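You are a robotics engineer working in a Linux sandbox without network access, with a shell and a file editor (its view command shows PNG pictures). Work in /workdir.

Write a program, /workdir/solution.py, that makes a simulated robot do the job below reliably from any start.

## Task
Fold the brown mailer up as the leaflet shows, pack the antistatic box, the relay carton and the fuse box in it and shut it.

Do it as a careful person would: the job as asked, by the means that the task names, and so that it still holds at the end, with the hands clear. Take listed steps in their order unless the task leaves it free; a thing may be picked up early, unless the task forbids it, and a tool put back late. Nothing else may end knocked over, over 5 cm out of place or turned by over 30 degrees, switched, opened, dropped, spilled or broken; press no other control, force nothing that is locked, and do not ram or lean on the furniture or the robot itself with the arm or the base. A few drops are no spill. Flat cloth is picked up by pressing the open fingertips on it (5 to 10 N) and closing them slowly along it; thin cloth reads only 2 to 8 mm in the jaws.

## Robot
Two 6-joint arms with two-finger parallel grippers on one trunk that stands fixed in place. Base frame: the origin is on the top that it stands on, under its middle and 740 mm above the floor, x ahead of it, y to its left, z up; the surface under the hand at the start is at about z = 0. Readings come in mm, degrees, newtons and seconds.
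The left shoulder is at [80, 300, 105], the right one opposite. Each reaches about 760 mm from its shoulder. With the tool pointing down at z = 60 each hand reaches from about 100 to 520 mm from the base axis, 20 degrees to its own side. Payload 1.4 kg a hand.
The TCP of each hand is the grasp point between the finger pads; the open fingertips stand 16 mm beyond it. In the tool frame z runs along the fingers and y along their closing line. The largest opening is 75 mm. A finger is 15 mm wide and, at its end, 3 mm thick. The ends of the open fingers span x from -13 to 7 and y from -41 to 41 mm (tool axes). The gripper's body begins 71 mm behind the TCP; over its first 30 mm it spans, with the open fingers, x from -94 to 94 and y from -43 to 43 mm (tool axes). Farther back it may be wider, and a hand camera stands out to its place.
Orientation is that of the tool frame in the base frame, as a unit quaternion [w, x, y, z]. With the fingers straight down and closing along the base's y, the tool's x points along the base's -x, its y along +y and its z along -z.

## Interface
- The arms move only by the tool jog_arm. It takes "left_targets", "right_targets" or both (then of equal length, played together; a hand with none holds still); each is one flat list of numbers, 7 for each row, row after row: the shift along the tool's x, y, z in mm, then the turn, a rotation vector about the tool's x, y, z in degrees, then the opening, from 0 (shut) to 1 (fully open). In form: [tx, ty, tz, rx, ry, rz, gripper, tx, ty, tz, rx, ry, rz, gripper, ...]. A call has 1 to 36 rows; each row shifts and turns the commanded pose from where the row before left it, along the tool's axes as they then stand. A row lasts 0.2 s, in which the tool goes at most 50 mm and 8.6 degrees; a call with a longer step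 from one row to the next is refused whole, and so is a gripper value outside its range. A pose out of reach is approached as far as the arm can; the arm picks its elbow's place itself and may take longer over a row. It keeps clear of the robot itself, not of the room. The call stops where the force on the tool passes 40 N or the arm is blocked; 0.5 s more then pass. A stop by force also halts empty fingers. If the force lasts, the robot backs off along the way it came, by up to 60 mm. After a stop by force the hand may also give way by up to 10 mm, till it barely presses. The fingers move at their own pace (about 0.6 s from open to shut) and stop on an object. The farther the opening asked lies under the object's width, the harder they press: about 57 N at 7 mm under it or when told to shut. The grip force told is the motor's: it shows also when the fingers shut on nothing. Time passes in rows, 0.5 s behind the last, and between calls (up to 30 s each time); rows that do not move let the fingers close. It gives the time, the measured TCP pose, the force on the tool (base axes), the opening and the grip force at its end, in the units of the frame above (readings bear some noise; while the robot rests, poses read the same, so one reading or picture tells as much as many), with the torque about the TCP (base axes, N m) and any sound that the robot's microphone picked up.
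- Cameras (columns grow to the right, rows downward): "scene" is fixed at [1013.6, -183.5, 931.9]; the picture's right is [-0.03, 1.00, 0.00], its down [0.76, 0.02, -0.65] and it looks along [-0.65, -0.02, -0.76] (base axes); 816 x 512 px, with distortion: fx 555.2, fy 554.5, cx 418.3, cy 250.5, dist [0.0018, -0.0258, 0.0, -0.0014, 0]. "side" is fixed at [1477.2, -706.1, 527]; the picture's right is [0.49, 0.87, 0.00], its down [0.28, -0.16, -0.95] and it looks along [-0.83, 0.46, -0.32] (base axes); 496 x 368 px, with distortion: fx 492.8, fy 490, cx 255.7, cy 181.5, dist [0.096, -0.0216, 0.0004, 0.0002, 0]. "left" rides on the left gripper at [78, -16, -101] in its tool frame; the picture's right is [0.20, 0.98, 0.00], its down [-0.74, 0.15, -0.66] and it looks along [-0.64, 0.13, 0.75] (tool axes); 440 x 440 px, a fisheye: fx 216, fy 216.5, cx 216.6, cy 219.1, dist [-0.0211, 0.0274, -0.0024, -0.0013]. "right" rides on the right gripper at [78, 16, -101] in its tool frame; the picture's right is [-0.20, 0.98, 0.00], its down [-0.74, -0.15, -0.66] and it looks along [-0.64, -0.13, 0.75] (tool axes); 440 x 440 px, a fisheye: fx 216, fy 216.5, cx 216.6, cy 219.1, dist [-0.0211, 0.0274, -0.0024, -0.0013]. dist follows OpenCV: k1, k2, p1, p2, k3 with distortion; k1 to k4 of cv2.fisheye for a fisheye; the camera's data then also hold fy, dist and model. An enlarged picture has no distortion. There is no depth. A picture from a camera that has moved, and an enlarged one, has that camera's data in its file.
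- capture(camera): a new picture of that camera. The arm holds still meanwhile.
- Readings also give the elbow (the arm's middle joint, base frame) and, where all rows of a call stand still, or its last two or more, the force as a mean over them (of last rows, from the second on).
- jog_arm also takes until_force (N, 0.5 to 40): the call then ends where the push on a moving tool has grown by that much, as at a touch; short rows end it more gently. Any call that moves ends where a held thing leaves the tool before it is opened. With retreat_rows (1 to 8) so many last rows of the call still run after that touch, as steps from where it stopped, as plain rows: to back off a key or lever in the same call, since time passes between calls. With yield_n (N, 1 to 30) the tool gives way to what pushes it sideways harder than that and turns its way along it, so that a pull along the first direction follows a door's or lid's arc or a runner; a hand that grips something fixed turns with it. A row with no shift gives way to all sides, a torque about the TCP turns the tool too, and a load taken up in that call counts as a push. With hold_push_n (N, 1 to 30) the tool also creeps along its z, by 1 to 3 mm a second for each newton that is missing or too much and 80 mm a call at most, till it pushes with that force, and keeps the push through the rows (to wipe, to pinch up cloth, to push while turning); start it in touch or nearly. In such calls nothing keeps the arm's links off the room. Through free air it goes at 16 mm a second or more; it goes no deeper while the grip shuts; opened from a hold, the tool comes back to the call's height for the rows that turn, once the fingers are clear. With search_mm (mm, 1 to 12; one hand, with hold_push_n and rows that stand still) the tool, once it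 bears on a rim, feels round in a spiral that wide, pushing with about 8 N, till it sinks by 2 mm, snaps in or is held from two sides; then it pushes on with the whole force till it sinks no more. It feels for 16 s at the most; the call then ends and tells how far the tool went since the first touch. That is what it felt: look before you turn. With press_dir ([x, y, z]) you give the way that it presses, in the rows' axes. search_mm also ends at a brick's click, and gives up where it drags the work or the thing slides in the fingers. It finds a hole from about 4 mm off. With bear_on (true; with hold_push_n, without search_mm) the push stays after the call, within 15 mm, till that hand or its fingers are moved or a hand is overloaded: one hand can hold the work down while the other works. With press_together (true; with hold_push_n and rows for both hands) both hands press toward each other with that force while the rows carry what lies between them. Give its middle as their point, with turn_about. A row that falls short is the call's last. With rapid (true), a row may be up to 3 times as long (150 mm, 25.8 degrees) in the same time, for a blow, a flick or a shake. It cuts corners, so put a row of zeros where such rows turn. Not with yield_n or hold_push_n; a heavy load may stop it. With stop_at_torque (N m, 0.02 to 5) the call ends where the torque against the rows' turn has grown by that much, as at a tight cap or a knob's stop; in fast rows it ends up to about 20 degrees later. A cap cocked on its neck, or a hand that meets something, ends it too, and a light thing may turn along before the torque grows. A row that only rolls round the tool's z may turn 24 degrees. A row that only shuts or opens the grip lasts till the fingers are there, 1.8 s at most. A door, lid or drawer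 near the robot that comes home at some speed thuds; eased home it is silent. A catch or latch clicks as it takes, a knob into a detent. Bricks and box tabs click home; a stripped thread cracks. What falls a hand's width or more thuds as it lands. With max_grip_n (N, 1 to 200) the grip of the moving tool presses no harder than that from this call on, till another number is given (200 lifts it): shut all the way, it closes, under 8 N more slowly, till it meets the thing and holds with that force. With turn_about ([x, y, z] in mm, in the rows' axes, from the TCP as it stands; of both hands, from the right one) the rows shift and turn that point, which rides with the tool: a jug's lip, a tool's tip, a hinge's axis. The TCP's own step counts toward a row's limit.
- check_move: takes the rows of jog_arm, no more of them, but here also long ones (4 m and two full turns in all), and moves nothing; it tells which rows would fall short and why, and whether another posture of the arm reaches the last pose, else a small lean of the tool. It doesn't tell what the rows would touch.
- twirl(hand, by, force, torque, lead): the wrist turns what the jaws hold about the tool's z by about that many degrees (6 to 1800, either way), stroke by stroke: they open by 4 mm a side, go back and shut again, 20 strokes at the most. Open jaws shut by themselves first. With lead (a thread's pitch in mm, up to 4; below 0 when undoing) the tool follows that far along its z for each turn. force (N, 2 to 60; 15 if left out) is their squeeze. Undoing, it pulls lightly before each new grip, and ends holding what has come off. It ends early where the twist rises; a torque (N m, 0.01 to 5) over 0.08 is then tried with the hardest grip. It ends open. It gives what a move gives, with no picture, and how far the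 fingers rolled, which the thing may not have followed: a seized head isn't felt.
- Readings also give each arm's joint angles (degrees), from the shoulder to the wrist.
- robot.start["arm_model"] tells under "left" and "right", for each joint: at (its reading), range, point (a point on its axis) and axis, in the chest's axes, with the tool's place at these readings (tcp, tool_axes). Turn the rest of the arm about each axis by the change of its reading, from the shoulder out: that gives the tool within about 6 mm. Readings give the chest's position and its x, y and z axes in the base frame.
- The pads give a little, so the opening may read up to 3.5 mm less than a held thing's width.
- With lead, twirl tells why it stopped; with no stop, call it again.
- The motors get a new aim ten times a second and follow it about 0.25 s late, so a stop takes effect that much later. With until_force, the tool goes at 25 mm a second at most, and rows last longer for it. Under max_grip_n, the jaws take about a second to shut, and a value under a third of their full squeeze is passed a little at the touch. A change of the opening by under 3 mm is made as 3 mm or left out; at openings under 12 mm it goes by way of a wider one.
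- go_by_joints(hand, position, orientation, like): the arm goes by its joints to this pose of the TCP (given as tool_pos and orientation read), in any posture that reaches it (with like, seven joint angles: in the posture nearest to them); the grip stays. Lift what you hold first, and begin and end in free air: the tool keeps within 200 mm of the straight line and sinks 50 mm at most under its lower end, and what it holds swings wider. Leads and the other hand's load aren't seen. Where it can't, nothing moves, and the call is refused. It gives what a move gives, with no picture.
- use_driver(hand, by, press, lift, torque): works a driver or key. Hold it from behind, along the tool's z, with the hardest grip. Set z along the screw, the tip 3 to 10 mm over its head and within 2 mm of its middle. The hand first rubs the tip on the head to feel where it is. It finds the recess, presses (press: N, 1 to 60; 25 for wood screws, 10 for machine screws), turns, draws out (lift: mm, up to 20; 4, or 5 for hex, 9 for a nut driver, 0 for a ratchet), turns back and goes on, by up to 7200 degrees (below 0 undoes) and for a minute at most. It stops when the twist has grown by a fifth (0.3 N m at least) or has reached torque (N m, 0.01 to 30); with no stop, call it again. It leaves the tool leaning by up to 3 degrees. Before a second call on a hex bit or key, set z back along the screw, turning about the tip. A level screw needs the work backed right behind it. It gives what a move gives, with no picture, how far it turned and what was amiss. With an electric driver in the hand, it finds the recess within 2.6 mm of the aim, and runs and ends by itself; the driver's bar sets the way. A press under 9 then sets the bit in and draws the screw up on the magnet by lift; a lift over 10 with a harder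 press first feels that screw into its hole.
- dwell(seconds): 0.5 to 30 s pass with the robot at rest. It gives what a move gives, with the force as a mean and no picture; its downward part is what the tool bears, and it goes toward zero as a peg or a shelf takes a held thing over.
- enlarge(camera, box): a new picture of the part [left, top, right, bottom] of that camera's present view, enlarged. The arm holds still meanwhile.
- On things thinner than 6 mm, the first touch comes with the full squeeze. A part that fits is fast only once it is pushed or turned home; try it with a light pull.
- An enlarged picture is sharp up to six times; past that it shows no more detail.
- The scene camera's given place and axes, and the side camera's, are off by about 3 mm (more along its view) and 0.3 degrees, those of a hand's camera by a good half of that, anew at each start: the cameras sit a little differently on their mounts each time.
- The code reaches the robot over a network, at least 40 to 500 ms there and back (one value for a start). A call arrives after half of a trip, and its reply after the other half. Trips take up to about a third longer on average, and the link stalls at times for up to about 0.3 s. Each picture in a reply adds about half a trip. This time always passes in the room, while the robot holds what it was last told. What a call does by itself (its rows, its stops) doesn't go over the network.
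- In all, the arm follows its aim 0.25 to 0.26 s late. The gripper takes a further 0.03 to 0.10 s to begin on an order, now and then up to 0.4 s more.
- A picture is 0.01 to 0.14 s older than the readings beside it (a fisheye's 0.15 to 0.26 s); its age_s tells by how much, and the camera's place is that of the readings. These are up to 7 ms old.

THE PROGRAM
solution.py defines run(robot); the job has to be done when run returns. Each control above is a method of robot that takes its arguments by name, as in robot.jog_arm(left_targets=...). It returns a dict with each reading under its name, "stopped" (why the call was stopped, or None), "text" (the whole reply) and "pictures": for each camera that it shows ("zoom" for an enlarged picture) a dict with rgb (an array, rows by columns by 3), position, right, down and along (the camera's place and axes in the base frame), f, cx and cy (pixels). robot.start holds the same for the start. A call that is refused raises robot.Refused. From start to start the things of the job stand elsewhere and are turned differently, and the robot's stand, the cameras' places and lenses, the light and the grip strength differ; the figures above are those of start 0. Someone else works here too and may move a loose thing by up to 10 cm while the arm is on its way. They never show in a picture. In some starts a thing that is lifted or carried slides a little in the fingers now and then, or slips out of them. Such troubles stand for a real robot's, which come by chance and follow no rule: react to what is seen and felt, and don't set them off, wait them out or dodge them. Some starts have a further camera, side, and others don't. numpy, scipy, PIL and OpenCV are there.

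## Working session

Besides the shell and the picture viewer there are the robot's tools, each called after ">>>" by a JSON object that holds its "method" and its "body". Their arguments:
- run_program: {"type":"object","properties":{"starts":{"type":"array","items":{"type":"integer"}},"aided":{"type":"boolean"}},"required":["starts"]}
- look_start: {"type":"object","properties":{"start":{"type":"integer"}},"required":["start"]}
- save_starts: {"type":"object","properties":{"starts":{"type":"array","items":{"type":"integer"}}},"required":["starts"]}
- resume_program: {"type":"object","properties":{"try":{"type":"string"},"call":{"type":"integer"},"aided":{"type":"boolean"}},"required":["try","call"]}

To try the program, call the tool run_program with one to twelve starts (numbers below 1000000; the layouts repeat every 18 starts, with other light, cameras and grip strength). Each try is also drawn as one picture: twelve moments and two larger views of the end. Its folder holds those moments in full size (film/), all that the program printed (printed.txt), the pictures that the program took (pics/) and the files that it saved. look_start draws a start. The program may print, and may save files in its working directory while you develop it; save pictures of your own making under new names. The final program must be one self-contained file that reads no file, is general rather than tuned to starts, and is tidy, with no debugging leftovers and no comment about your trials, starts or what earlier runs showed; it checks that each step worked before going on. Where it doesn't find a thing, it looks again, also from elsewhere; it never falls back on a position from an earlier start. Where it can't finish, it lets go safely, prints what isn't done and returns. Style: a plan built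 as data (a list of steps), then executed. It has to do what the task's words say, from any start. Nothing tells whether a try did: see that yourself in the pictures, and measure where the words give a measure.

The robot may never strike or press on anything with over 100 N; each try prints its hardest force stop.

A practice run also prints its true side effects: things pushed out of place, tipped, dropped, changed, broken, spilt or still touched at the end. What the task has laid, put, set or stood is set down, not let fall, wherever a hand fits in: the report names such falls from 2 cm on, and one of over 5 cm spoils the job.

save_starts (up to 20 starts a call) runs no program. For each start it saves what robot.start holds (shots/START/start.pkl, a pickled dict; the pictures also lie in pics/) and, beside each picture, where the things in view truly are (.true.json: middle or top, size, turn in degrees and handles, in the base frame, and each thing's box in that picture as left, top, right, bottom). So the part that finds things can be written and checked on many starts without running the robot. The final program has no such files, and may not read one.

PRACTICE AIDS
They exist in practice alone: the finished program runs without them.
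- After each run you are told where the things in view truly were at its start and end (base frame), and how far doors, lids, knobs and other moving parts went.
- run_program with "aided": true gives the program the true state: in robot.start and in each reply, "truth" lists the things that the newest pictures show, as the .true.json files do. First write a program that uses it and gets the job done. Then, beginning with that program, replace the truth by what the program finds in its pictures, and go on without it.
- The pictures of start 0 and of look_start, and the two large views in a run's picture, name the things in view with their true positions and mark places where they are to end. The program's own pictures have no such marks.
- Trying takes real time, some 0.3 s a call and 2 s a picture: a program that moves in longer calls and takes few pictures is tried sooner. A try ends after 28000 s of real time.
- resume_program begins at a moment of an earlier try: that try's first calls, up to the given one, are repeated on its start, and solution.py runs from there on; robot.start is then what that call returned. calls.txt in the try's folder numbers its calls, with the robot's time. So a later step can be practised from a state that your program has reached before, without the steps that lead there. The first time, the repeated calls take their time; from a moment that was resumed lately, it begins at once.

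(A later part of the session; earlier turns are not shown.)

```bash
cd /workdir; sed -n 1,75p runs/074_start111/calls.txt | awk '{printf "%s:%s:%s ", $1,$2,$4}'; echo; ls runs/074_start111/pics | grep png | sed -n 1,90p | tr '\n' ' '; echo; grep -n -i "stop\|force\|left the" runs/074_start110/calls.txt runs/074_start108/calls.txt runs/074_start111/calls.txt | head; echo; awk '{printf "%s:%s:%s ", $1,$2,$4}' runs/074_start108/calls.txt | tr ' ' '\n' | grep -v jog | sed -n 95,150p | tr '\n' ' '
```

```text
1:0.1:capture 2:4.8:jog_arm 3:4.8:capture 4:4.9:capture 5:5.1:capture 6:7.8:jog_arm 7:7.9:capture 8:8.0:capture 9:8.2:capture 10:12.3:jog_arm 11:12.4:capture 12:12.6:capture 13:12.7:capture 14:14.5:enlarge 15:14.7:enlarge 16:26.6:jog_arm 17:26.7:capture 18:26.8:capture 19:26.9:capture 20:37.7:jog_arm 21:38.7:jog_arm 22:39.7:jog_arm 23:39.8:capture 24:41.2:jog_arm 25:42.2:jog_arm 26:43.2:jog_arm 27:44.1:jog_arm 28:45.3:jog_arm 29:46.3:jog_arm 30:51.1:jog_arm 31:51.9:jog_arm 32:53.3:jog_arm 33:54.3:jog_arm 34:55.0:jog_arm 35:55.8:jog_arm 36:56.7:jog_arm 37:58.3:jog_arm 38:59.3:jog_arm 39:60.1:jog_arm 40:61.5:jog_arm 41:62.8:jog_arm 42:62.8:capture 43:64.3:jog_arm 44:65.3:jog_arm 45:65.4:capture 46:66.6:jog_arm 47:67.6:jog_arm 48:68.6:jog_arm 49:69.6:jog_arm 50:70.8:jog_arm 51:71.7:jog_arm 52:74.7:jog_arm 53:76.1:jog_arm 54:78.7:jog_arm 55:80.1:jog_arm 56:81.1:jog_arm 57:82.1:jog_arm 58:83.1:jog_arm 59:84.4:jog_arm 60:86.2:jog_arm 61:87.8:jog_arm 62:90.3:jog_arm 63:91.4:jog_arm 64:92.4:jog_arm 65:92.4:capture 66:93.7:jog_arm 67:94.6:jog_arm 68:95.7:jog_arm 69:96.9:jog_arm 70:97.9:jog_arm 71:98.9:jog_arm 72:101.9:jog_arm 73:103.2:jog_arm 74:106.8:jog_arm 75:108.2:jog_arm 
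000_left.png 000_right.png 000_scene.png 000_side.png 001_scene.png 003_left.png 004_right.png 005_scene.png 007_left.png 008_right.png 009_scene.png 011_left.png 012_right.png 013_scene.png 014_zoom.png 015_zoom.png 018_left.png 019_right.png 020_scene.png 025_right.png 048_right.png 051_right.png 076_right.png 098_right.png 127_left.png 128_right.png 129_zoom.png 130_zoom.png 141_left.png 142_right.png 143_zoom.png 144_zoom.png 154_left.png 155_right.png 156_zoom.png 157_zoom.png 159_left.png 160_right.png 161_scene.png 163_left.png 164_right.png 165_scene.png 167_left.png 168_right.png 169_scene.png 171_left.png 172_right.png 173_scene.png 175_left.png 176_right.png 177_scene.png 178_zoom.png 179_zoom.png 202_left.png 203_right.png 204_zoom.png 205_zoom.png 238_left.png 239_right.png 240_zoom.png 241_zoom.png 249_left.png 250_right.png 251_zoom.png 252_zoom.png 272_left.png 273_right.png 274_zoom.png 275_zoom.png 299_left.png 300_right.png 301_zoom.png 302_zoom.png 312_left.png 313_right.png 314_zoom.png 315_zoom.png 334_left.png 335_right.png 336_zoom.png 337_zoom.png 355_left.png 356_right.png 357_zoom.png 358_zoom.png 378_left.png 379_right.png 380_zoom.png 381_zoom.png 402_left.png 

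375:669.3:capture 376:669.4:capture 377:669.6:enlarge 378:669.8:enlarge 394:699.4:capture 395:699.5:capture 396:699.7:enlarge 397:699.9:enlarge 427:751.9:capture 428:752.0:capture 429:752.2:enlarge 430:752.4:enlarge 433:760.3:capture 449:787.7:capture 452:793.1:capture 453:793.3:capture 454:793.4:enlarge 455:793.6:enlarge 460:801.0:capture 481:828.3:capture 482:828.5:capture 483:828.6:enlarge 484:828.8:enlarge 487:834.3:capture 509:867.9:capture 512:873.3:capture 513:873.4:capture 514:873.6:enlarge 515:873.8:enlarge 520:880.8:capture 540:911.6:capture 543:917.1:capture 544:917.2:capture 545:917.4:enlarge 546:917.6:enlarge 562:953.9:capture 563:954.1:capture 564:954.2:enlarge 565:954.4:enlarge 588:1005.9:capture 589:1006.0:capture 590:1006.2:enlarge 591:1006.4:enlarge 613:1055.0:capture 614:1055.2:capture 615:1055.3:enlarge 616:1055.5:enlarge 651:1114.7:capture 652:1114.8:capture 653:1115.0:enlarge 654:1115.2:enlarge 661:1128.0:capture 662:1128.1:capture 663:1128.3:enlarge 664:1128.5:enlarge 
```

```bash
cd /workdir; ls runs/074_start108/pics | grep png | awk -F_ '$1>470 && $1<560' | tr '\n' ' '; python3 - <<'E'
import cv2,numpy as np,glob
def tile(f):
    im=cv2.imread(f); h,w=im.shape[:2]; s=400/max(h,w)
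    im=cv2.resize(im,(int(w*s),int(h*s))); t=np.zeros((400,400,3),np.uint8); t[:im.shape[0],:im.shape[1]]=im
    cv2.putText(t,f[9:17]+' '+f.split('/')[-1],(4,14),0,0.45,(0,255,255),1); return t
a=['runs/074_start111/pics/'+n for n in ('025_right.png','048_right.png','051_right.png','076_right.png')]
b=[f for f in sorted(glob.glob('runs/074_start108/pics/*right.png')) if 485<int(f.split('/')[-1][:3])<535][:4]
cv2.imwrite('out/slips.png',np.vstack([np.hstack([tile(f) for f in a]),np.hstack([tile(f) for f in b]+[np.zeros((400,400,3),np.uint8)]*(4-len(b)))]))
E
sed -n 456,488p runs/074_start108/calls.txt | awk '{printf "%s:%s:%s ", $1,$2,$4}'
```

```text
471_left.png 472_right.png 473_zoom.png 474_zoom.png 477_right.png 493_right.png 497_left.png 498_right.png 499_zoom.png 500_zoom.png 505_right.png 526_left.png 527_right.png 528_zoom.png 529_zoom.png 532_right.png 555_right.png 558_left.png 559_right.png 456:796.4:jog_arm 457:798.8:jog_arm 458:799.9:jog_arm 459:800.9:jog_arm 460:801.0:capture 461:802.2:jog_arm 462:803.2:jog_arm 463:804.3:jog_arm 464:805.3:jog_arm 465:806.5:jog_arm 466:807.5:jog_arm 467:810.7:jog_arm 468:813.6:jog_arm 469:815.2:jog_arm 470:816.0:jog_arm 471:817.4:jog_arm 472:818.5:jog_arm 473:819.3:jog_arm 474:820.1:jog_arm 475:820.9:jog_arm 476:822.5:jog_arm 477:823.8:jog_arm 478:824.6:jog_arm 479:825.5:jog_arm 480:828.2:jog_arm 481:828.3:capture 482:828.5:capture 483:828.6:enlarge 484:828.8:enlarge 485:831.8:jog_arm 486:834.2:jog_arm 487:834.3:capture 488:835.6:jog_arm 
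```

View /workdir/out/slips.png

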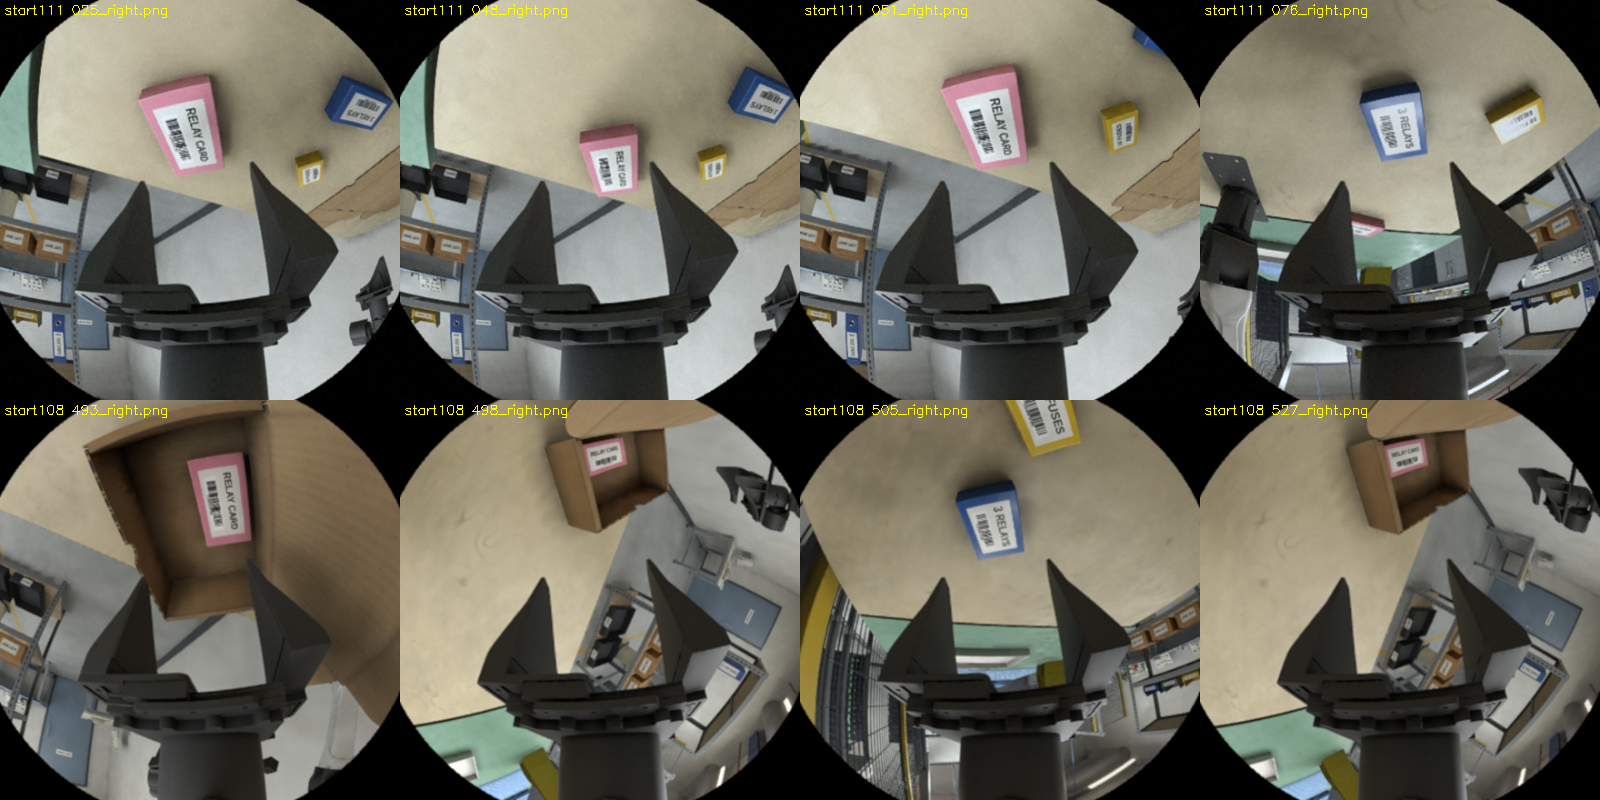

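>>> {"method": "run_program", "body": {"starts": [117,118,119,120,121,122,123,124,125,126,127,128], "aided": false}}

```text
start 117: the program ran to its end; ended at 1357 s after 675 calls; force stops 0; side effects: none; picture: runs/075_start117/film.png
truly, at the start (base frame, mm): brown mailer middle [282.0, 44.0, 2.0], turned 131.0 degrees; antistatic box middle [542.0, -207.0, 9.0], turned -95.0 degrees; brown mailer inside top [279.0, 42.0, 3.0], turned 131.0 degrees; relay carton middle [662.0, -416.0, 9.0], turned 52.0 degrees; fuse box middle [406.0, -393.0, 9.0], turned 75.0 degrees; brown mailer right front ear middle [269.0, 211.0, 2.0], turned to -0.0 degrees (shut 90.0, open 0.0); brown mailer left inner wall middle [424.0, -120.0, 2.0], turned to 0.0 degrees (shut 90.0, open 0.0); brown mailer front wall middle [358.0, 110.0, 2.0], turned to 0.0 degrees (shut 90.0, open 0.0); brown mailer left back ear middle [296.0, -123.0, 2.0], turned to 0.0 degrees (shut 90.0, open 0.0); brown mailer left wall top middle [400.0, -92.0, 2.0], turned to 0.0 degrees (shut 90.0, open 0.0); brown mailer left lid wing middle [211.0, -180.0, 2.0], turned to 0.0 degrees (shut 90.0, open 0.0); brown mailer left outer wall middle [376.0, -64.0, 2.0], turned to 0.0 degrees (shut 90.0, open 0.0); brown mailer right outer wall middle [189.0, 152.0, 2.0], turned to 0.0 degrees (shut 90.0, open 0.0); brown mailer right wall top middle [165.0, 180.0, 2.0], turned to 0.0 degrees (shut 90.0, open 0.0); brown mailer right inner wall middle [141.0, 208.0, 2.0], turned to 0.0 degrees (shut 90.0, open 0.0); brown mailer left front ear middle [446.0, 7.0, 2.0], turned to -0.0 degrees (shut 90.0, open 0.0)
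truly, at the end (base frame, mm): brown mailer middle [349.0, -38.0, 2.0], turned 88.0 degrees; antistatic box middle [314.0, -61.0, 12.0], turned -93.0 degrees; relay carton middle [371.0, 5.0, 12.0], turned 88.0 degrees; fuse box middle [374.0, -84.0, 12.0], turned -92.0 degrees; brown mailer right wall top middle [354.0, 67.0, 69.0], turned to 92.2 degrees (shut 90.0, open 0.0); brown mailer left wall top middle [345.0, -144.0, 69.0], turned to 93.7 degrees (shut 90.0, open 0.0); brown mailer right outer wall middle [354.0, 70.0, 36.0], turned to 89.6 degrees (shut 90.0, open 0.0); brown mailer left outer wall middle [344.0, -147.0, 36.0], turned to 89.6 degrees (shut 90.0, open 0.0); brown mailer left front ear middle [381.0, -145.0, 35.0], turned to 89.6 degrees (shut 90.0, open 0.0); brown mailer right lid wing middle [353.0, 58.0, 42.0], turned to 92.1 degrees (shut 90.0, open 0.0); brown mailer left lid wing middle [345.0, -135.0, 42.0], turned to 91.9 degrees (shut 90.0, open 0.0); brown mailer right inner wall middle [353.0, 63.0, 36.0], turned to 87.2 degrees (shut 90.0, open 0.0); brown mailer left inner wall middle [345.0, -140.0, 36.0], turned to 85.7 degrees (shut 90.0, open 0.0); brown mailer lid middle [349.0, -38.0, 67.0], turned to 90.9 degrees (shut 90.0, open 0.0); brown mailer front wall middle [416.0, -41.0, 35.0], turned to 89.2 degrees (shut 90.0, open 0.0); brown mailer tuck flap middle [413.0, -41.0, 34.0], turned to 88.7 degrees (shut 90.0, open 0.0)
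truly, parts that move: brown mailer right front ear turns from 90 (shut) to 0 (open) degrees: -0 at the start, -26.6 to 164.1 on the way, 89.6 at the end; brown mailer left inner wall turns from 90 (shut) to 0 (open) degrees: 0 at the start, 0 to 113.3 on the way, 85.7 at the end; brown mailer front wall turns from 90 (shut) to 0 (open) degrees: 0 at the start, 0 to 146.3 on the way, 89.2 at the end; brown mailer left back ear turns from 90 (shut) to 0 (open) degrees: 0 at the start, -75.4 to 166.4 on the way, 89.6 at the end; brown mailer left wall top turns from 90 (shut) to 0 (open) degrees: 0 at the start, -0.9 to 98.3 on the way, 93.7 at the end; brown mailer left lid wing turns from 90 (shut) to 0 (open) degrees: 0 at the start, 0 to 167.6 on the way, 91.9 at the end; brown mailer left outer wall turns from 90 (shut) to 0 (open) degrees: 0 at the start, -2.7 to 90.4 on the way, 89.6 at the end; brown mailer right outer wall turns from 90 (shut) to 0 (open) degrees: 0 at the start, 0 to 90.7 on the way, 89.6 at the end
set the things aside: the right hand can't reach

start 118: the program ran to its end; ended at 1282 s after 685 calls; force stops 0; side effects: none; picture: runs/075_start118/film.png
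truly, at the start (base frame, mm): brown mailer middle [416.0, 293.0, 2.0], turned 112.0 degrees; antistatic box middle [242.0, -125.0, 9.0], turned -152.0 degrees; brown mailer inside top [412.0, 292.0, 3.0], turned 112.0 degrees; relay carton middle [389.0, -13.0, 9.0], turned 56.0 degrees; fuse box middle [422.0, -124.0, 9.0], turned -157.0 degrees; brown mailer back wall middle [323.0, 256.0, 2.0], turned to -0.0 degrees (shut 90.0, open 0.0); brown mailer front wall middle [509.0, 330.0, 2.0], turned to 0.0 degrees (shut 90.0, open 0.0); brown mailer right outer wall middle [364.0, 425.0, 2.0], turned to 0.0 degrees (shut 90.0, open 0.0); brown mailer right back ear middle [274.0, 382.0, 2.0], turned to 0.0 degrees (shut 90.0, open 0.0); brown mailer left outer wall middle [469.0, 161.0, 2.0], turned to 0.0 degrees (shut 90.0, open 0.0); brown mailer left back ear middle [374.0, 131.0, 2.0], turned to 0.0 degrees (shut 90.0, open 0.0); brown mailer right front ear middle [459.0, 455.0, 2.0], turned to -0.0 degrees (shut 90.0, open 0.0); brown mailer right wall top middle [350.0, 460.0, 2.0], turned to 0.0 degrees (shut 90.0, open 0.0); brown mailer lid middle [231.0, 220.0, 2.0], turned to -0.0 degrees (shut 90.0, open 0.0); brown mailer left front ear middle [558.0, 204.0, 2.0], turned to -0.0 degrees (shut 90.0, open 0.0); brown mailer left wall top middle [482.0, 126.0, 2.0], turned to 0.0 degrees (shut 90.0, open 0.0)
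truly, at the end (base frame, mm): brown mailer middle [359.0, 41.0, 2.0], turned 91.0 degrees; antistatic box middle [329.0, 17.0, 12.0], turned -92.0 degrees; relay carton middle [385.0, 88.0, 12.0], turned 92.0 degrees; fuse box middle [389.0, -2.0, 12.0], turned -89.0 degrees; brown mailer right wall top middle [357.0, 146.0, 69.0], turned to 93.6 degrees (shut 90.0, open 0.0); brown mailer left wall top middle [360.0, -64.0, 69.0], turned to 92.8 degrees (shut 90.0, open 0.0); brown mailer right outer wall middle [357.0, 150.0, 36.0], turned to 89.6 degrees (shut 90.0, open 0.0); brown mailer right front ear middle [394.0, 147.0, 35.0], turned to 89.6 degrees (shut 90.0, open 0.0); brown mailer left outer wall middle [360.0, -67.0, 36.0], turned to 89.6 degrees (shut 90.0, open 0.0); brown mailer left front ear middle [397.0, -63.0, 35.0], turned to 89.6 degrees (shut 90.0, open 0.0); brown mailer right lid wing middle [358.0, 136.0, 42.0], turned to 94.6 degrees (shut 90.0, open 0.0); brown mailer right inner wall middle [357.0, 143.0, 36.0], turned to 85.8 degrees (shut 90.0, open 0.0); brown mailer left lid wing middle [360.0, -55.0, 42.0], turned to 91.9 degrees (shut 90.0, open 0.0); brown mailer left inner wall middle [360.0, -60.0, 36.0], turned to 86.6 degrees (shut 90.0, open 0.0); brown mailer right back ear middle [322.0, 146.0, 34.0], turned to 89.6 degrees (shut 90.0, open 0.0); brown mailer left back ear middle [324.0, -64.0, 34.0], turned to 89.6 degrees (shut 90.0, open 0.0)
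truly, parts that move: brown mailer back wall turns from 90 (shut) to 0 (open) degrees: -0 at the start, -0.1 to 91.1 on the way, 91.1 at the end; brown mailer front wall turns from 90 (shut) to 0 (open) degrees: 0 at the start, 0 to 154.2 on the way, 89.2 at the end; brown mailer right outer wall turns from 90 (shut) to 0 (open) degrees: 0 at the start, -1.6 to 90.4 on the way, 89.6 at the end; brown mailer right back ear turns from 90 (shut) to 0 (open) degrees: 0 at the start, -76.3 to 164.9 on the way, 89.6 at the end; brown mailer left outer wall turns from 90 (shut) to 0 (open) degrees: 0 at the start, -0.1 to 90.4 on the way, 89.6 at the end; brown mailer left back ear turns from 90 (shut) to 0 (open) degrees: 0 at the start, -76.3 to 172 on the way, 89.6 at the end; brown mailer right front ear turns from 90 (shut) to 0 (open) degrees: -0 at the start, -52.4 to 153 on the way, 89.6 at the end; brown mailer right wall top turns from 90 (shut) to 0 (open) degrees: 0 at the start, -1.5 to 99.4 on the way, 93.6 at the end
set the things aside: the relay carton is not in the fingers

start 119: the program ran to its end; ended at 1270 s after 647 calls; force stops 0; side effects: none; picture: runs/075_start119/film.png
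truly, at the start (base frame, mm): brown mailer middle [226.0, 36.0, 2.0], turned 128.0 degrees; antistatic box middle [261.0, -257.0, 9.0], turned -96.0 degrees; brown mailer inside top [223.0, 33.0, 3.0], turned 128.0 degrees; relay carton middle [509.0, -117.0, 9.0], turned -80.0 degrees; fuse box middle [600.0, -184.0, 9.0], turned -46.0 degrees; brown mailer left inner wall middle [360.0, -135.0, 2.0], turned to 0.0 degrees (shut 90.0, open 0.0); brown mailer right front ear middle [221.0, 203.0, 2.0], turned to -0.0 degrees (shut 90.0, open 0.0); brown mailer left wall top middle [337.0, -106.0, 2.0], turned to 0.0 degrees (shut 90.0, open 0.0); brown mailer front wall middle [305.0, 98.0, 2.0], turned to 0.0 degrees (shut 90.0, open 0.0); brown mailer left back ear middle [231.0, -132.0, 2.0], turned to 0.0 degrees (shut 90.0, open 0.0); brown mailer left outer wall middle [314.0, -76.0, 2.0], turned to 0.0 degrees (shut 90.0, open 0.0); brown mailer left lid wing middle [144.0, -184.0, 2.0], turned to 0.0 degrees (shut 90.0, open 0.0); brown mailer left front ear middle [388.0, -9.0, 2.0], turned to -0.0 degrees (shut 90.0, open 0.0); brown mailer right outer wall middle [139.0, 148.0, 2.0], turned to 0.0 degrees (shut 90.0, open 0.0); brown mailer right wall top middle [115.0, 178.0, 2.0], turned to 0.0 degrees (shut 90.0, open 0.0); brown mailer right inner wall middle [93.0, 207.0, 2.0], turned to 0.0 degrees (shut 90.0, open 0.0)
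truly, at the end (base frame, mm): brown mailer middle [352.0, -38.0, 2.0], turned 90.0 degrees; antistatic box middle [323.0, -69.0, 12.0], turned 88.0 degrees; brown mailer inside top [348.0, -38.0, 3.0], turned 90.0 degrees; relay carton middle [379.0, 2.0, 12.0], turned -90.0 degrees; fuse box middle [383.0, -88.0, 12.0], turned 91.0 degrees; brown mailer right wall top middle [352.0, 67.0, 69.0], turned to 92.9 degrees (shut 90.0, open 0.0); brown mailer left wall top middle [353.0, -143.0, 69.0], turned to 93.3 degrees (shut 90.0, open 0.0); brown mailer right outer wall middle [352.0, 70.0, 36.0], turned to 89.6 degrees (shut 90.0, open 0.0); brown mailer left outer wall middle [353.0, -147.0, 36.0], turned to 89.6 degrees (shut 90.0, open 0.0); brown mailer right front ear middle [389.0, 67.0, 35.0], turned to 89.6 degrees (shut 90.0, open 0.0); brown mailer left front ear middle [390.0, -143.0, 35.0], turned to 89.6 degrees (shut 90.0, open 0.0); brown mailer left lid wing middle [353.0, -134.0, 42.0], turned to 91.6 degrees (shut 90.0, open 0.0); brown mailer right inner wall middle [352.0, 63.0, 36.0], turned to 86.5 degrees (shut 90.0, open 0.0); brown mailer right lid wing middle [352.0, 56.0, 42.0], turned to 97.3 degrees (shut 90.0, open 0.0); brown mailer left inner wall middle [353.0, -140.0, 36.0], turned to 86.1 degrees (shut 90.0, open 0.0); brown mailer right back ear middle [316.0, 67.0, 34.0], turned to 89.6 degrees (shut 90.0, open 0.0)
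truly, parts that move: brown mailer left inner wall turns from 90 (shut) to 0 (open) degrees: 0 at the start, 0 to 114.7 on the way, 86.1 at the end; brown mailer right front ear turns from 90 (shut) to 0 (open) degrees: -0 at the start, -73.2 to 151 on the way, 89.6 at the end; brown mailer left wall top turns from 90 (shut) to 0 (open) degrees: 0 at the start, -1.6 to 98.4 on the way, 93.3 at the end; brown mailer front wall turns from 90 (shut) to 0 (open) degrees: 0 at the start, 0 to 159.9 on the way, 89.3 at the end; brown mailer left back ear turns from 90 (shut) to 0 (open) degrees: 0 at the start, -75.6 to 162.5 on the way, 89.6 at the end; brown mailer left outer wall turns from 90 (shut) to 0 (open) degrees: 0 at the start, -3.9 to 90.4 on the way, 89.6 at the end; brown mailer left lid wing turns from 90 (shut) to 0 (open) degrees: 0 at the start, -1.2 to 168 on the way, 91.6 at the end; brown mailer left front ear turns from 90 (shut) to 0 (open) degrees: -0 at the start, -73.2 to 152.3 on the way, 89.6 at the end

start 120: the program ran to its end; ended at 1300 s after 673 calls; force stops 0; side effects: none; picture: runs/075_start120/film.png
truly, at the start (base frame, mm): brown mailer middle [252.0, 260.0, 2.0], turned 111.0 degrees; antistatic box middle [365.0, -238.0, 9.0], turned 41.0 degrees; brown mailer inside top [249.0, 258.0, 3.0], turned 111.0 degrees; relay carton middle [203.0, -43.0, 9.0], turned -28.0 degrees; fuse box middle [346.0, -79.0, 9.0], turned 20.0 degrees; brown mailer front wall middle [346.0, 296.0, 2.0], turned to 0.0 degrees (shut 90.0, open 0.0); brown mailer left front ear middle [394.0, 170.0, 2.0], turned to -0.0 degrees (shut 90.0, open 0.0); brown mailer right front ear middle [296.0, 421.0, 2.0], turned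 to -0.0 degrees (shut 90.0, open 0.0); brown mailer left outer wall middle [304.0, 127.0, 2.0], turned to 0.0 degrees (shut 90.0, open 0.0); brown mailer right outer wall middle [201.0, 392.0, 2.0], turned to 0.0 degrees (shut 90.0, open 0.0); brown mailer left wall top middle [318.0, 92.0, 2.0], turned to 0.0 degrees (shut 90.0, open 0.0); brown mailer left inner wall middle [331.0, 58.0, 2.0], turned to 0.0 degrees (shut 90.0, open 0.0); brown mailer right wall top middle [187.0, 427.0, 2.0], turned to 0.0 degrees (shut 90.0, open 0.0); brown mailer back wall middle [159.0, 223.0, 2.0], turned to -0.0 degrees (shut 90.0, open 0.0); brown mailer left back ear middle [209.0, 98.0, 2.0], turned to 0.0 degrees (shut 90.0, open 0.0); brown mailer right inner wall middle [174.0, 462.0, 2.0], turned to 0.0 degrees (shut 90.0, open 0.0)
truly, at the end (base frame, mm): brown mailer middle [360.0, 40.0, 2.0], turned 91.0 degrees; antistatic box middle [330.0, 14.0, 12.0], turned 88.0 degrees; brown mailer inside top [356.0, 40.0, 3.0], turned 91.0 degrees; relay carton middle [386.0, 82.0, 12.0], turned -87.0 degrees; fuse box middle [391.0, -7.0, 12.0], turned 93.0 degrees; brown mailer right wall top middle [359.0, 146.0, 69.0], turned to 93.2 degrees (shut 90.0, open 0.0); brown mailer left wall top middle [361.0, -65.0, 69.0], turned to 92.7 degrees (shut 90.0, open 0.0); brown mailer right outer wall middle [359.0, 149.0, 36.0], turned to 89.6 degrees (shut 90.0, open 0.0); brown mailer left outer wall middle [361.0, -68.0, 36.0], turned to 89.6 degrees (shut 90.0, open 0.0); brown mailer left front ear middle [398.0, -64.0, 35.0], turned to 89.6 degrees (shut 90.0, open 0.0); brown mailer right front ear middle [396.0, 146.0, 35.0], turned to 89.6 degrees (shut 90.0,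 open 0.0); brown mailer right lid wing middle [359.0, 136.0, 42.0], turned to 92.4 degrees (shut 90.0, open 0.0); brown mailer left lid wing middle [361.0, -56.0, 42.0], turned to 91.4 degrees (shut 90.0, open 0.0); brown mailer right inner wall middle [359.0, 142.0, 36.0], turned to 86.2 degrees (shut 90.0, open 0.0); brown mailer left inner wall middle [361.0, -61.0, 36.0], turned to 86.7 degrees (shut 90.0, open 0.0); brown mailer right back ear middle [323.0, 145.0, 34.0], turned to 89.6 degrees (shut 90.0, open 0.0)
truly, parts that move: brown mailer front wall turns from 90 (shut) to 0 (open) degrees: 0 at the start, 0 to 148.7 on the way, 89.3 at the end; brown mailer left front ear turns from 90 (shut) to 0 (open) degrees: -0 at the start, -33.5 to 160.8 on the way, 89.6 at the end; brown mailer right front ear turns from 90 (shut) to 0 (open) degrees: -0 at the start, -33.5 to 151.4 on the way, 89.6 at the end; brown mailer left outer wall turns from 90 (shut) to 0 (open) degrees: 0 at the start, -0.2 to 90.5 on the way, 89.6 at the end; brown mailer right outer wall turns from 90 (shut) to 0 (open) degrees: 0 at the start, -3.7 to 90.4 on the way, 89.6 at the end; brown mailer left wall top turns from 90 (shut) to 0 (open) degrees: 0 at the start, -1 to 98.1 on the way, 92.7 at the end; brown mailer left inner wall turns from 90 (shut) to 0 (open) degrees: 0 at the start, -0.1 to 116.5 on the way, 86.7 at the end; brown mailer right wall top turns from 90 (shut) to 0 (open) degrees: 0 at the start, -1.2 to 98.7 on the way, 93.2 at the end

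start 121: the program ran to its end; ended at 1051 s after 635 calls; force stops 0; side effects: none; picture: runs/075_start121/film.png
truly, at the start (base frame, mm): brown mailer middle [255.0, 81.0, 2.0], turned 139.0 degrees; antistatic box middle [314.0, -328.0, 9.0], turned -46.0 degrees; brown mailer inside top [253.0, 78.0, 3.0], turned 139.0 degrees; relay carton middle [568.0, -166.0, 9.0], turned -147.0 degrees; fuse box middle [408.0, -397.0, 9.0], turned -17.0 degrees; brown mailer front wall middle [321.0, 156.0, 2.0], turned to 0.0 degrees (shut 90.0, open 0.0); brown mailer right front ear middle [219.0, 244.0, 2.0], turned to 0.0 degrees (shut 90.0, open 0.0); brown mailer left front ear middle [422.0, 67.0, 2.0], turned to 0.0 degrees (shut 90.0, open 0.0); brown mailer left lid wing middle [216.0, -151.0, 2.0], turned to 0.0 degrees (shut 90.0, open 0.0); brown mailer left inner wall middle [418.0, -62.0, 2.0], turned to 0.0 degrees (shut 90.0, open 0.0); brown mailer left back ear middle [292.0, -83.0, 2.0], turned to 0.0 degrees (shut 90.0, open 0.0); brown mailer left wall top middle [391.0, -38.0, 2.0], turned to 0.0 degrees (shut 90.0, open 0.0); brown mailer right outer wall middle [148.0, 174.0, 2.0], turned to 0.0 degrees (shut 90.0, open 0.0); brown mailer left outer wall middle [363.0, -13.0, 2.0], turned to 0.0 degrees (shut 90.0, open 0.0); brown mailer right wall top middle [120.0, 199.0, 2.0], turned to 0.0 degrees (shut 90.0, open 0.0); brown mailer right inner wall middle [92.0, 223.0, 2.0], turned to 0.0 degrees (shut 90.0, open 0.0)
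truly, at the end (base frame, mm): brown mailer middle [346.0, -31.0, 2.0], turned 91.0 degrees; antistatic box middle [320.0, -64.0, 12.0], turned 90.0 degrees; brown mailer inside top [342.0, -31.0, 3.0], turned 91.0 degrees; relay carton middle [374.0, 10.0, 12.0], turned -88.0 degrees; fuse box middle [380.0, -80.0, 12.0], turned 92.0 degrees; brown mailer left wall top middle [349.0, -136.0, 69.0], turned to 93.2 degrees (shut 90.0, open 0.0); brown mailer right wall top middle [344.0, 75.0, 69.0], turned to 92.5 degrees (shut 90.0, open 0.0); brown mailer left outer wall middle [349.0, -139.0, 36.0], turned to 89.6 degrees (shut 90.0, open 0.0); brown mailer right outer wall middle [344.0, 78.0, 36.0], turned to 89.6 degrees (shut 90.0, open 0.0); brown mailer left front ear middle [385.0, -135.0, 35.0], turned to 89.6 degrees (shut 90.0, open 0.0); brown mailer right front ear middle [381.0, 75.0, 35.0], turned to 89.6 degrees (shut 90.0, open 0.0); brown mailer left lid wing middle [348.0, -126.0, 42.0], turned to 93.4 degrees (shut 90.0, open 0.0); brown mailer right lid wing middle [344.0, 66.0, 42.0], turned to 91.3 degrees (shut 90.0, open 0.0); brown mailer left inner wall middle [349.0, -132.0, 36.0], turned to 86.2 degrees (shut 90.0, open 0.0); brown mailer right inner wall middle [344.0, 71.0, 36.0], turned to 86.9 degrees (shut 90.0, open 0.0); brown mailer left back ear middle [313.0, -136.0, 34.0], turned to 89.6 degrees (shut 90.0, open 0.0)
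truly, parts that move: brown mailer front wall turns from 90 (shut) to 0 (open) degrees: 0 at the start, 0 to 148 on the way, 89.3 at the end; brown mailer right front ear turns from 90 (shut) to 0 (open) degrees: 0 at the start, -30.7 to 161.1 on the way, 89.6 at the end; brown mailer left front ear turns from 90 (shut) to 0 (open) degrees: 0 at the start, -30.7 to 151.9 on the way, 89.6 at the end; brown mailer left lid wing turns from 90 (shut) to 0 (open) degrees: 0 at the start, -1.4 to 168 on the way, 93.4 at the end; brown mailer left inner wall turns from 90 (shut) to 0 (open) degrees: 0 at the start, 0 to 115.2 on the way, 86.2 at the end; brown mailer left back ear turns from 90 (shut) to 0 (open) degrees: 0 at the start, -74.3 to 160.2 on the way, 89.6 at the end; brown mailer left wall top turns from 90 (shut) to 0 (open) degrees: 0 at the start, -1.6 to 99.2 on the way, 93.2 at the end; brown mailer right outer wall turns from 90 (shut) to 0 (open) degrees: 0 at the start, 0 to 90.4 on the way, 89.6 at the end

start 122: the program ran to its end; ended at 1130 s after 663 calls; force stops 0; side effects: none; picture: runs/075_start122/film.png
truly, at the start (base frame, mm): brown mailer middle [244.0, 217.0, 2.0], turned 101.0 degrees; antistatic box middle [307.0, -188.0, 9.0], turned 122.0 degrees; brown mailer inside top [240.0, 216.0, 3.0], turned 101.0 degrees; relay carton middle [394.0, -3.0, 9.0], turned -66.0 degrees; fuse box middle [135.0, -90.0, 9.0], turned 77.0 degrees; brown mailer front wall middle [342.0, 236.0, 2.0], turned to 0.0 degrees (shut 90.0, open 0.0); brown mailer right front ear middle [316.0, 368.0, 2.0], turned to -0.0 degrees (shut 90.0, open 0.0); brown mailer right outer wall middle [217.0, 357.0, 2.0], turned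 to 0.0 degrees (shut 90.0, open 0.0); brown mailer left front ear middle [366.0, 103.0, 2.0], turned to -0.0 degrees (shut 90.0, open 0.0); brown mailer right wall top middle [210.0, 394.0, 2.0], turned to 0.0 degrees (shut 90.0, open 0.0); brown mailer right inner wall middle [203.0, 430.0, 2.0], turned to 0.0 degrees (shut 90.0, open 0.0); brown mailer left outer wall middle [270.0, 77.0, 2.0], turned to 0.0 degrees (shut 90.0, open 0.0); brown mailer back wall middle [145.0, 198.0, 2.0], turned to -0.0 degrees (shut 90.0, open 0.0); brown mailer right back ear middle [121.0, 331.0, 2.0], turned to 0.0 degrees (shut 90.0, open 0.0); brown mailer left wall top middle [277.0, 40.0, 2.0], turned to 0.0 degrees (shut 90.0, open 0.0); brown mailer left inner wall middle [284.0, 4.0, 2.0], turned to 0.0 degrees (shut 90.0, open 0.0)
truly, at the end (base frame, mm): brown mailer middle [346.0, 37.0, 2.0], turned 89.0 degrees; antistatic box middle [313.0, 13.0, 12.0], turned -93.0 degrees; fuse box middle [373.0, -9.0, 12.0], turned 90.0 degrees; brown mailer left wall top middle [344.0, -68.0, 69.0], turned to 92.3 degrees (shut 90.0, open 0.0); brown mailer right wall top middle [347.0, 142.0, 69.0], turned to 93.2 degrees (shut 90.0, open 0.0); brown mailer left outer wall middle [344.0, -72.0, 36.0], turned to 89.6 degrees (shut 90.0, open 0.0); brown mailer right outer wall middle [347.0, 145.0, 36.0], turned to 89.6 degrees (shut 90.0, open 0.0); brown mailer left lid wing middle [344.0, -60.0, 42.0], turned to 91.3 degrees (shut 90.0, open 0.0); brown mailer left inner wall middle [344.0, -65.0, 36.0], turned to 87.1 degrees (shut 90.0, open 0.0); brown mailer right lid wing middle [347.0, 133.0, 42.0], turned to 92.2 degrees (shut 90.0, open 0.0); brown mailer right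 inner wall middle [347.0, 138.0, 36.0], turned to 86.2 degrees (shut 90.0, open 0.0); brown mailer left back ear middle [309.0, -68.0, 34.0], turned to 89.6 degrees (shut 90.0, open 0.0); brown mailer right back ear middle [312.0, 142.0, 34.0], turned to 89.6 degrees (shut 90.0, open 0.0); brown mailer lid middle [346.0, 37.0, 67.0], turned to 90.9 degrees (shut 90.0, open 0.0); brown mailer front wall middle [413.0, 36.0, 35.0], turned to 89.2 degrees (shut 90.0, open 0.0); brown mailer back wall middle [280.0, 38.0, 36.0], turned to 91.1 degrees (shut 90.0, open 0.0)
truly, parts that move: brown mailer front wall turns from 90 (shut) to 0 (open) degrees: 0 at the start, 0 to 147.4 on the way, 89.2 at the end; brown mailer right front ear turns from 90 (shut) to 0 (open) degrees: -0 at the start, -28 to 150.4 on the way, 89.6 at the end; brown mailer right outer wall turns from 90 (shut) to 0 (open) degrees: 0 at the start, -0.2 to 90.4 on the way, 89.6 at the end; brown mailer left front ear turns from 90 (shut) to 0 (open) degrees: -0 at the start, -28 to 163 on the way, 89.6 at the end; brown mailer right wall top turns from 90 (shut) to 0 (open) degrees: 0 at the start, -1.2 to 98.3 on the way, 93.2 at the end; brown mailer right inner wall turns from 90 (shut) to 0 (open) degrees: 0 at the start, 0 to 115.5 on the way, 86.2 at the end; brown mailer left outer wall turns from 90 (shut) to 0 (open) degrees: 0 at the start, -0.1 to 90.5 on the way, 89.6 at the end; brown mailer back wall turns from 90 (shut) to 0 (open) degrees: -0 at the start, -0.1 to 91.1 on the way, 91.1 at the end

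start 123: the program ran to its end; ended at 1430 s after 695 calls; force stops 0; side effects: none; picture: runs/075_start123/film.png
truly, at the start (base frame, mm): brown mailer middle [282.0, 257.0, 2.0], turned 82.0 degrees; antistatic box middle [331.0, -174.0, 9.0], turned 116.0 degrees; brown mailer inside top [278.0, 257.0, 3.0], turned 82.0 degrees; relay carton middle [134.0, -42.0, 9.0], turned -96.0 degrees; fuse box middle [219.0, -155.0, 9.0], turned 1.0 degrees; brown mailer front wall middle [381.0, 243.0, 2.0], turned to 0.0 degrees (shut 90.0, open 0.0); brown mailer right front ear middle [399.0, 376.0, 2.0], turned to -0.0 degrees (shut 90.0, open 0.0); brown mailer right outer wall middle [301.0, 398.0, 2.0], turned to 0.0 degrees (shut 90.0, open 0.0); brown mailer right wall top middle [307.0, 435.0, 2.0], turned to 0.0 degrees (shut 90.0, open 0.0); brown mailer left front ear middle [361.0, 109.0, 2.0], turned to -0.0 degrees (shut 90.0, open 0.0); brown mailer right inner wall middle [312.0, 471.0, 2.0], turned to 0.0 degrees (shut 90.0, open 0.0); brown mailer back wall middle [182.0, 271.0, 2.0], turned to -0.0 degrees (shut 90.0, open 0.0); brown mailer right back ear middle [202.0, 404.0, 2.0], turned to 0.0 degrees (shut 90.0, open 0.0); brown mailer left outer wall middle [262.0, 116.0, 2.0], turned to 0.0 degrees (shut 90.0, open 0.0); brown mailer left wall top middle [256.0, 79.0, 2.0], turned to 0.0 degrees (shut 90.0, open 0.0); brown mailer left back ear middle [164.0, 137.0, 2.0], turned to 0.0 degrees (shut 90.0, open 0.0)
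truly, at the end (base frame, mm): brown mailer middle [383.0, 42.0, 2.0], turned 89.0 degrees; antistatic box middle [349.0, 14.0, 12.0], turned -93.0 degrees; brown mailer inside top [379.0, 42.0, 3.0], turned 89.0 degrees; relay carton middle [408.0, 85.0, 12.0], turned -91.0 degrees; fuse box middle [410.0, -8.0, 12.0], turned 90.0 degrees; brown mailer left wall top middle [381.0, -63.0, 69.0], turned to 92.6 degrees (shut 90.0, open 0.0); brown mailer right wall top middle [385.0, 147.0, 69.0], turned to 93.8 degrees (shut 90.0, open 0.0); brown mailer left outer wall middle [381.0, -67.0, 36.0], turned to 89.6 degrees (shut 90.0, open 0.0); brown mailer left front ear middle [418.0, -64.0, 35.0], turned to 89.6 degrees (shut 90.0, open 0.0); brown mailer right outer wall middle [385.0, 150.0, 36.0], turned to 89.6 degrees (shut 90.0, open 0.0); brown mailer right front ear middle [421.0, 146.0, 35.0], turned to 89.6 degrees (shut 90.0, open 0.0); brown mailer left lid wing middle [381.0, -54.0, 42.0], turned to 92.2 degrees (shut 90.0, open 0.0); brown mailer left inner wall middle [381.0, -60.0, 36.0], turned to 86.8 degrees (shut 90.0, open 0.0); brown mailer right lid wing middle [384.0, 137.0, 42.0], turned to 94.6 degrees (shut 90.0, open 0.0); brown mailer right inner wall middle [384.0, 143.0, 36.0], turned to 85.6 degrees (shut 90.0, open 0.0); brown mailer left back ear middle [345.0, -63.0, 34.0], turned to 89.6 degrees (shut 90.0, open 0.0)
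truly, parts that move: brown mailer front wall turns from 90 (shut) to 0 (open) degrees: 0 at the start, 0 to 160.9 on the way, 89.3 at the end; brown mailer right front ear turns from 90 (shut) to 0 (open) degrees: -0 at the start, -76.8 to 151.7 on the way, 89.6 at the end; brown mailer right outer wall turns from 90 (shut) to 0 (open) degrees: 0 at the start, -3.9 to 90.4 on the way, 89.6 at the end; brown mailer right wall top turns from 90 (shut) to 0 (open) degrees: 0 at the start, -0.8 to 98.3 on the way, 93.8 at the end; brown mailer left front ear turns from 90 (shut) to 0 (open) degrees: -0 at the start, -76.8 to 162.9 on the way, 89.6 at the end; brown mailer right inner wall turns from 90 (shut) to 0 (open) degrees: 0 at the start, 0 to 113.2 on the way, 85.6 at the end; brown mailer back wall turns from 90 (shut) to 0 (open) degrees: -0 at the start, -0.1 to 91.2 on the way, 91.1 at the end; brown mailer right back ear turns from 90 (shut) to 0 (open) degrees: 0 at the start, -73.2 to 166.2 on the way, 89.6 at the end

start 124: the program ran to its end; ended at 1093 s after 656 calls; force stops 0; side effects: none; picture: runs/075_start124/film.png
truly, at the start (base frame, mm): brown mailer middle [326.0, 269.0, 2.0], turned 71.0 degrees; antistatic box middle [86.0, 96.0, 9.0], turned 172.0 degrees; brown mailer inside top [322.0, 270.0, 3.0], turned 71.0 degrees; relay carton middle [379.0, -155.0, 9.0], turned 18.0 degrees; fuse box middle [441.0, -42.0, 9.0], turned 98.0 degrees; brown mailer front wall middle [421.0, 236.0, 2.0], turned to 0.0 degrees (shut 90.0, open 0.0); brown mailer right front ear middle [464.0, 364.0, 2.0], turned to -0.0 degrees (shut 90.0, open 0.0); brown mailer right outer wall middle [372.0, 404.0, 2.0], turned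 to 0.0 degrees (shut 90.0, open 0.0); brown mailer right wall top middle [384.0, 439.0, 2.0], turned to 0.0 degrees (shut 90.0, open 0.0); brown mailer back wall middle [231.0, 302.0, 2.0], turned to -0.0 degrees (shut 90.0, open 0.0); brown mailer right inner wall middle [396.0, 474.0, 2.0], turned to 0.0 degrees (shut 90.0, open 0.0); brown mailer right back ear middle [276.0, 429.0, 2.0], turned to 0.0 degrees (shut 90.0, open 0.0); brown mailer left front ear middle [376.0, 109.0, 2.0], turned to -0.0 degrees (shut 90.0, open 0.0); brown mailer left outer wall middle [280.0, 134.0, 2.0], turned to 0.0 degrees (shut 90.0, open 0.0); brown mailer left wall top middle [268.0, 99.0, 2.0], turned to 0.0 degrees (shut 90.0, open 0.0); brown mailer left back ear middle [189.0, 173.0, 2.0], turned to 0.0 degrees (shut 90.0, open 0.0)
truly, at the end (base frame, mm): brown mailer middle [353.0, 33.0, 2.0], turned 87.0 degrees; antistatic box middle [319.0, 12.0, 12.0], turned -94.0 degrees; brown mailer inside top [349.0, 34.0, 3.0], turned 87.0 degrees; relay carton middle [380.0, 79.0, 12.0], turned 87.0 degrees; fuse box middle [377.0, -10.0, 12.0], turned 88.0 degrees; brown mailer right wall top middle [360.0, 138.0, 69.0], turned to 93.6 degrees (shut 90.0, open 0.0); brown mailer left wall top middle [347.0, -72.0, 69.0], turned to 92.2 degrees (shut 90.0, open 0.0); brown mailer right outer wall middle [360.0, 142.0, 36.0], turned to 89.6 degrees (shut 90.0, open 0.0); brown mailer right front ear middle [396.0, 136.0, 35.0], turned to 89.6 degrees (shut 90.0, open 0.0); brown mailer left outer wall middle [347.0, -75.0, 36.0], turned to 89.6 degrees (shut 90.0, open 0.0); brown mailer right lid wing middle [359.0, 130.0, 42.0], turned to 91.3 degrees (shut 90.0,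 open 0.0); brown mailer left front ear middle [384.0, -74.0, 35.0], turned to 89.6 degrees (shut 90.0, open 0.0); brown mailer right inner wall middle [359.0, 135.0, 36.0], turned to 85.8 degrees (shut 90.0, open 0.0); brown mailer left lid wing middle [347.0, -63.0, 42.0], turned to 90.1 degrees (shut 90.0, open 0.0); brown mailer left inner wall middle [347.0, -68.0, 36.0], turned to 87.2 degrees (shut 90.0, open 0.0); brown mailer right back ear middle [324.0, 140.0, 34.0], turned to 89.6 degrees (shut 90.0, open 0.0)
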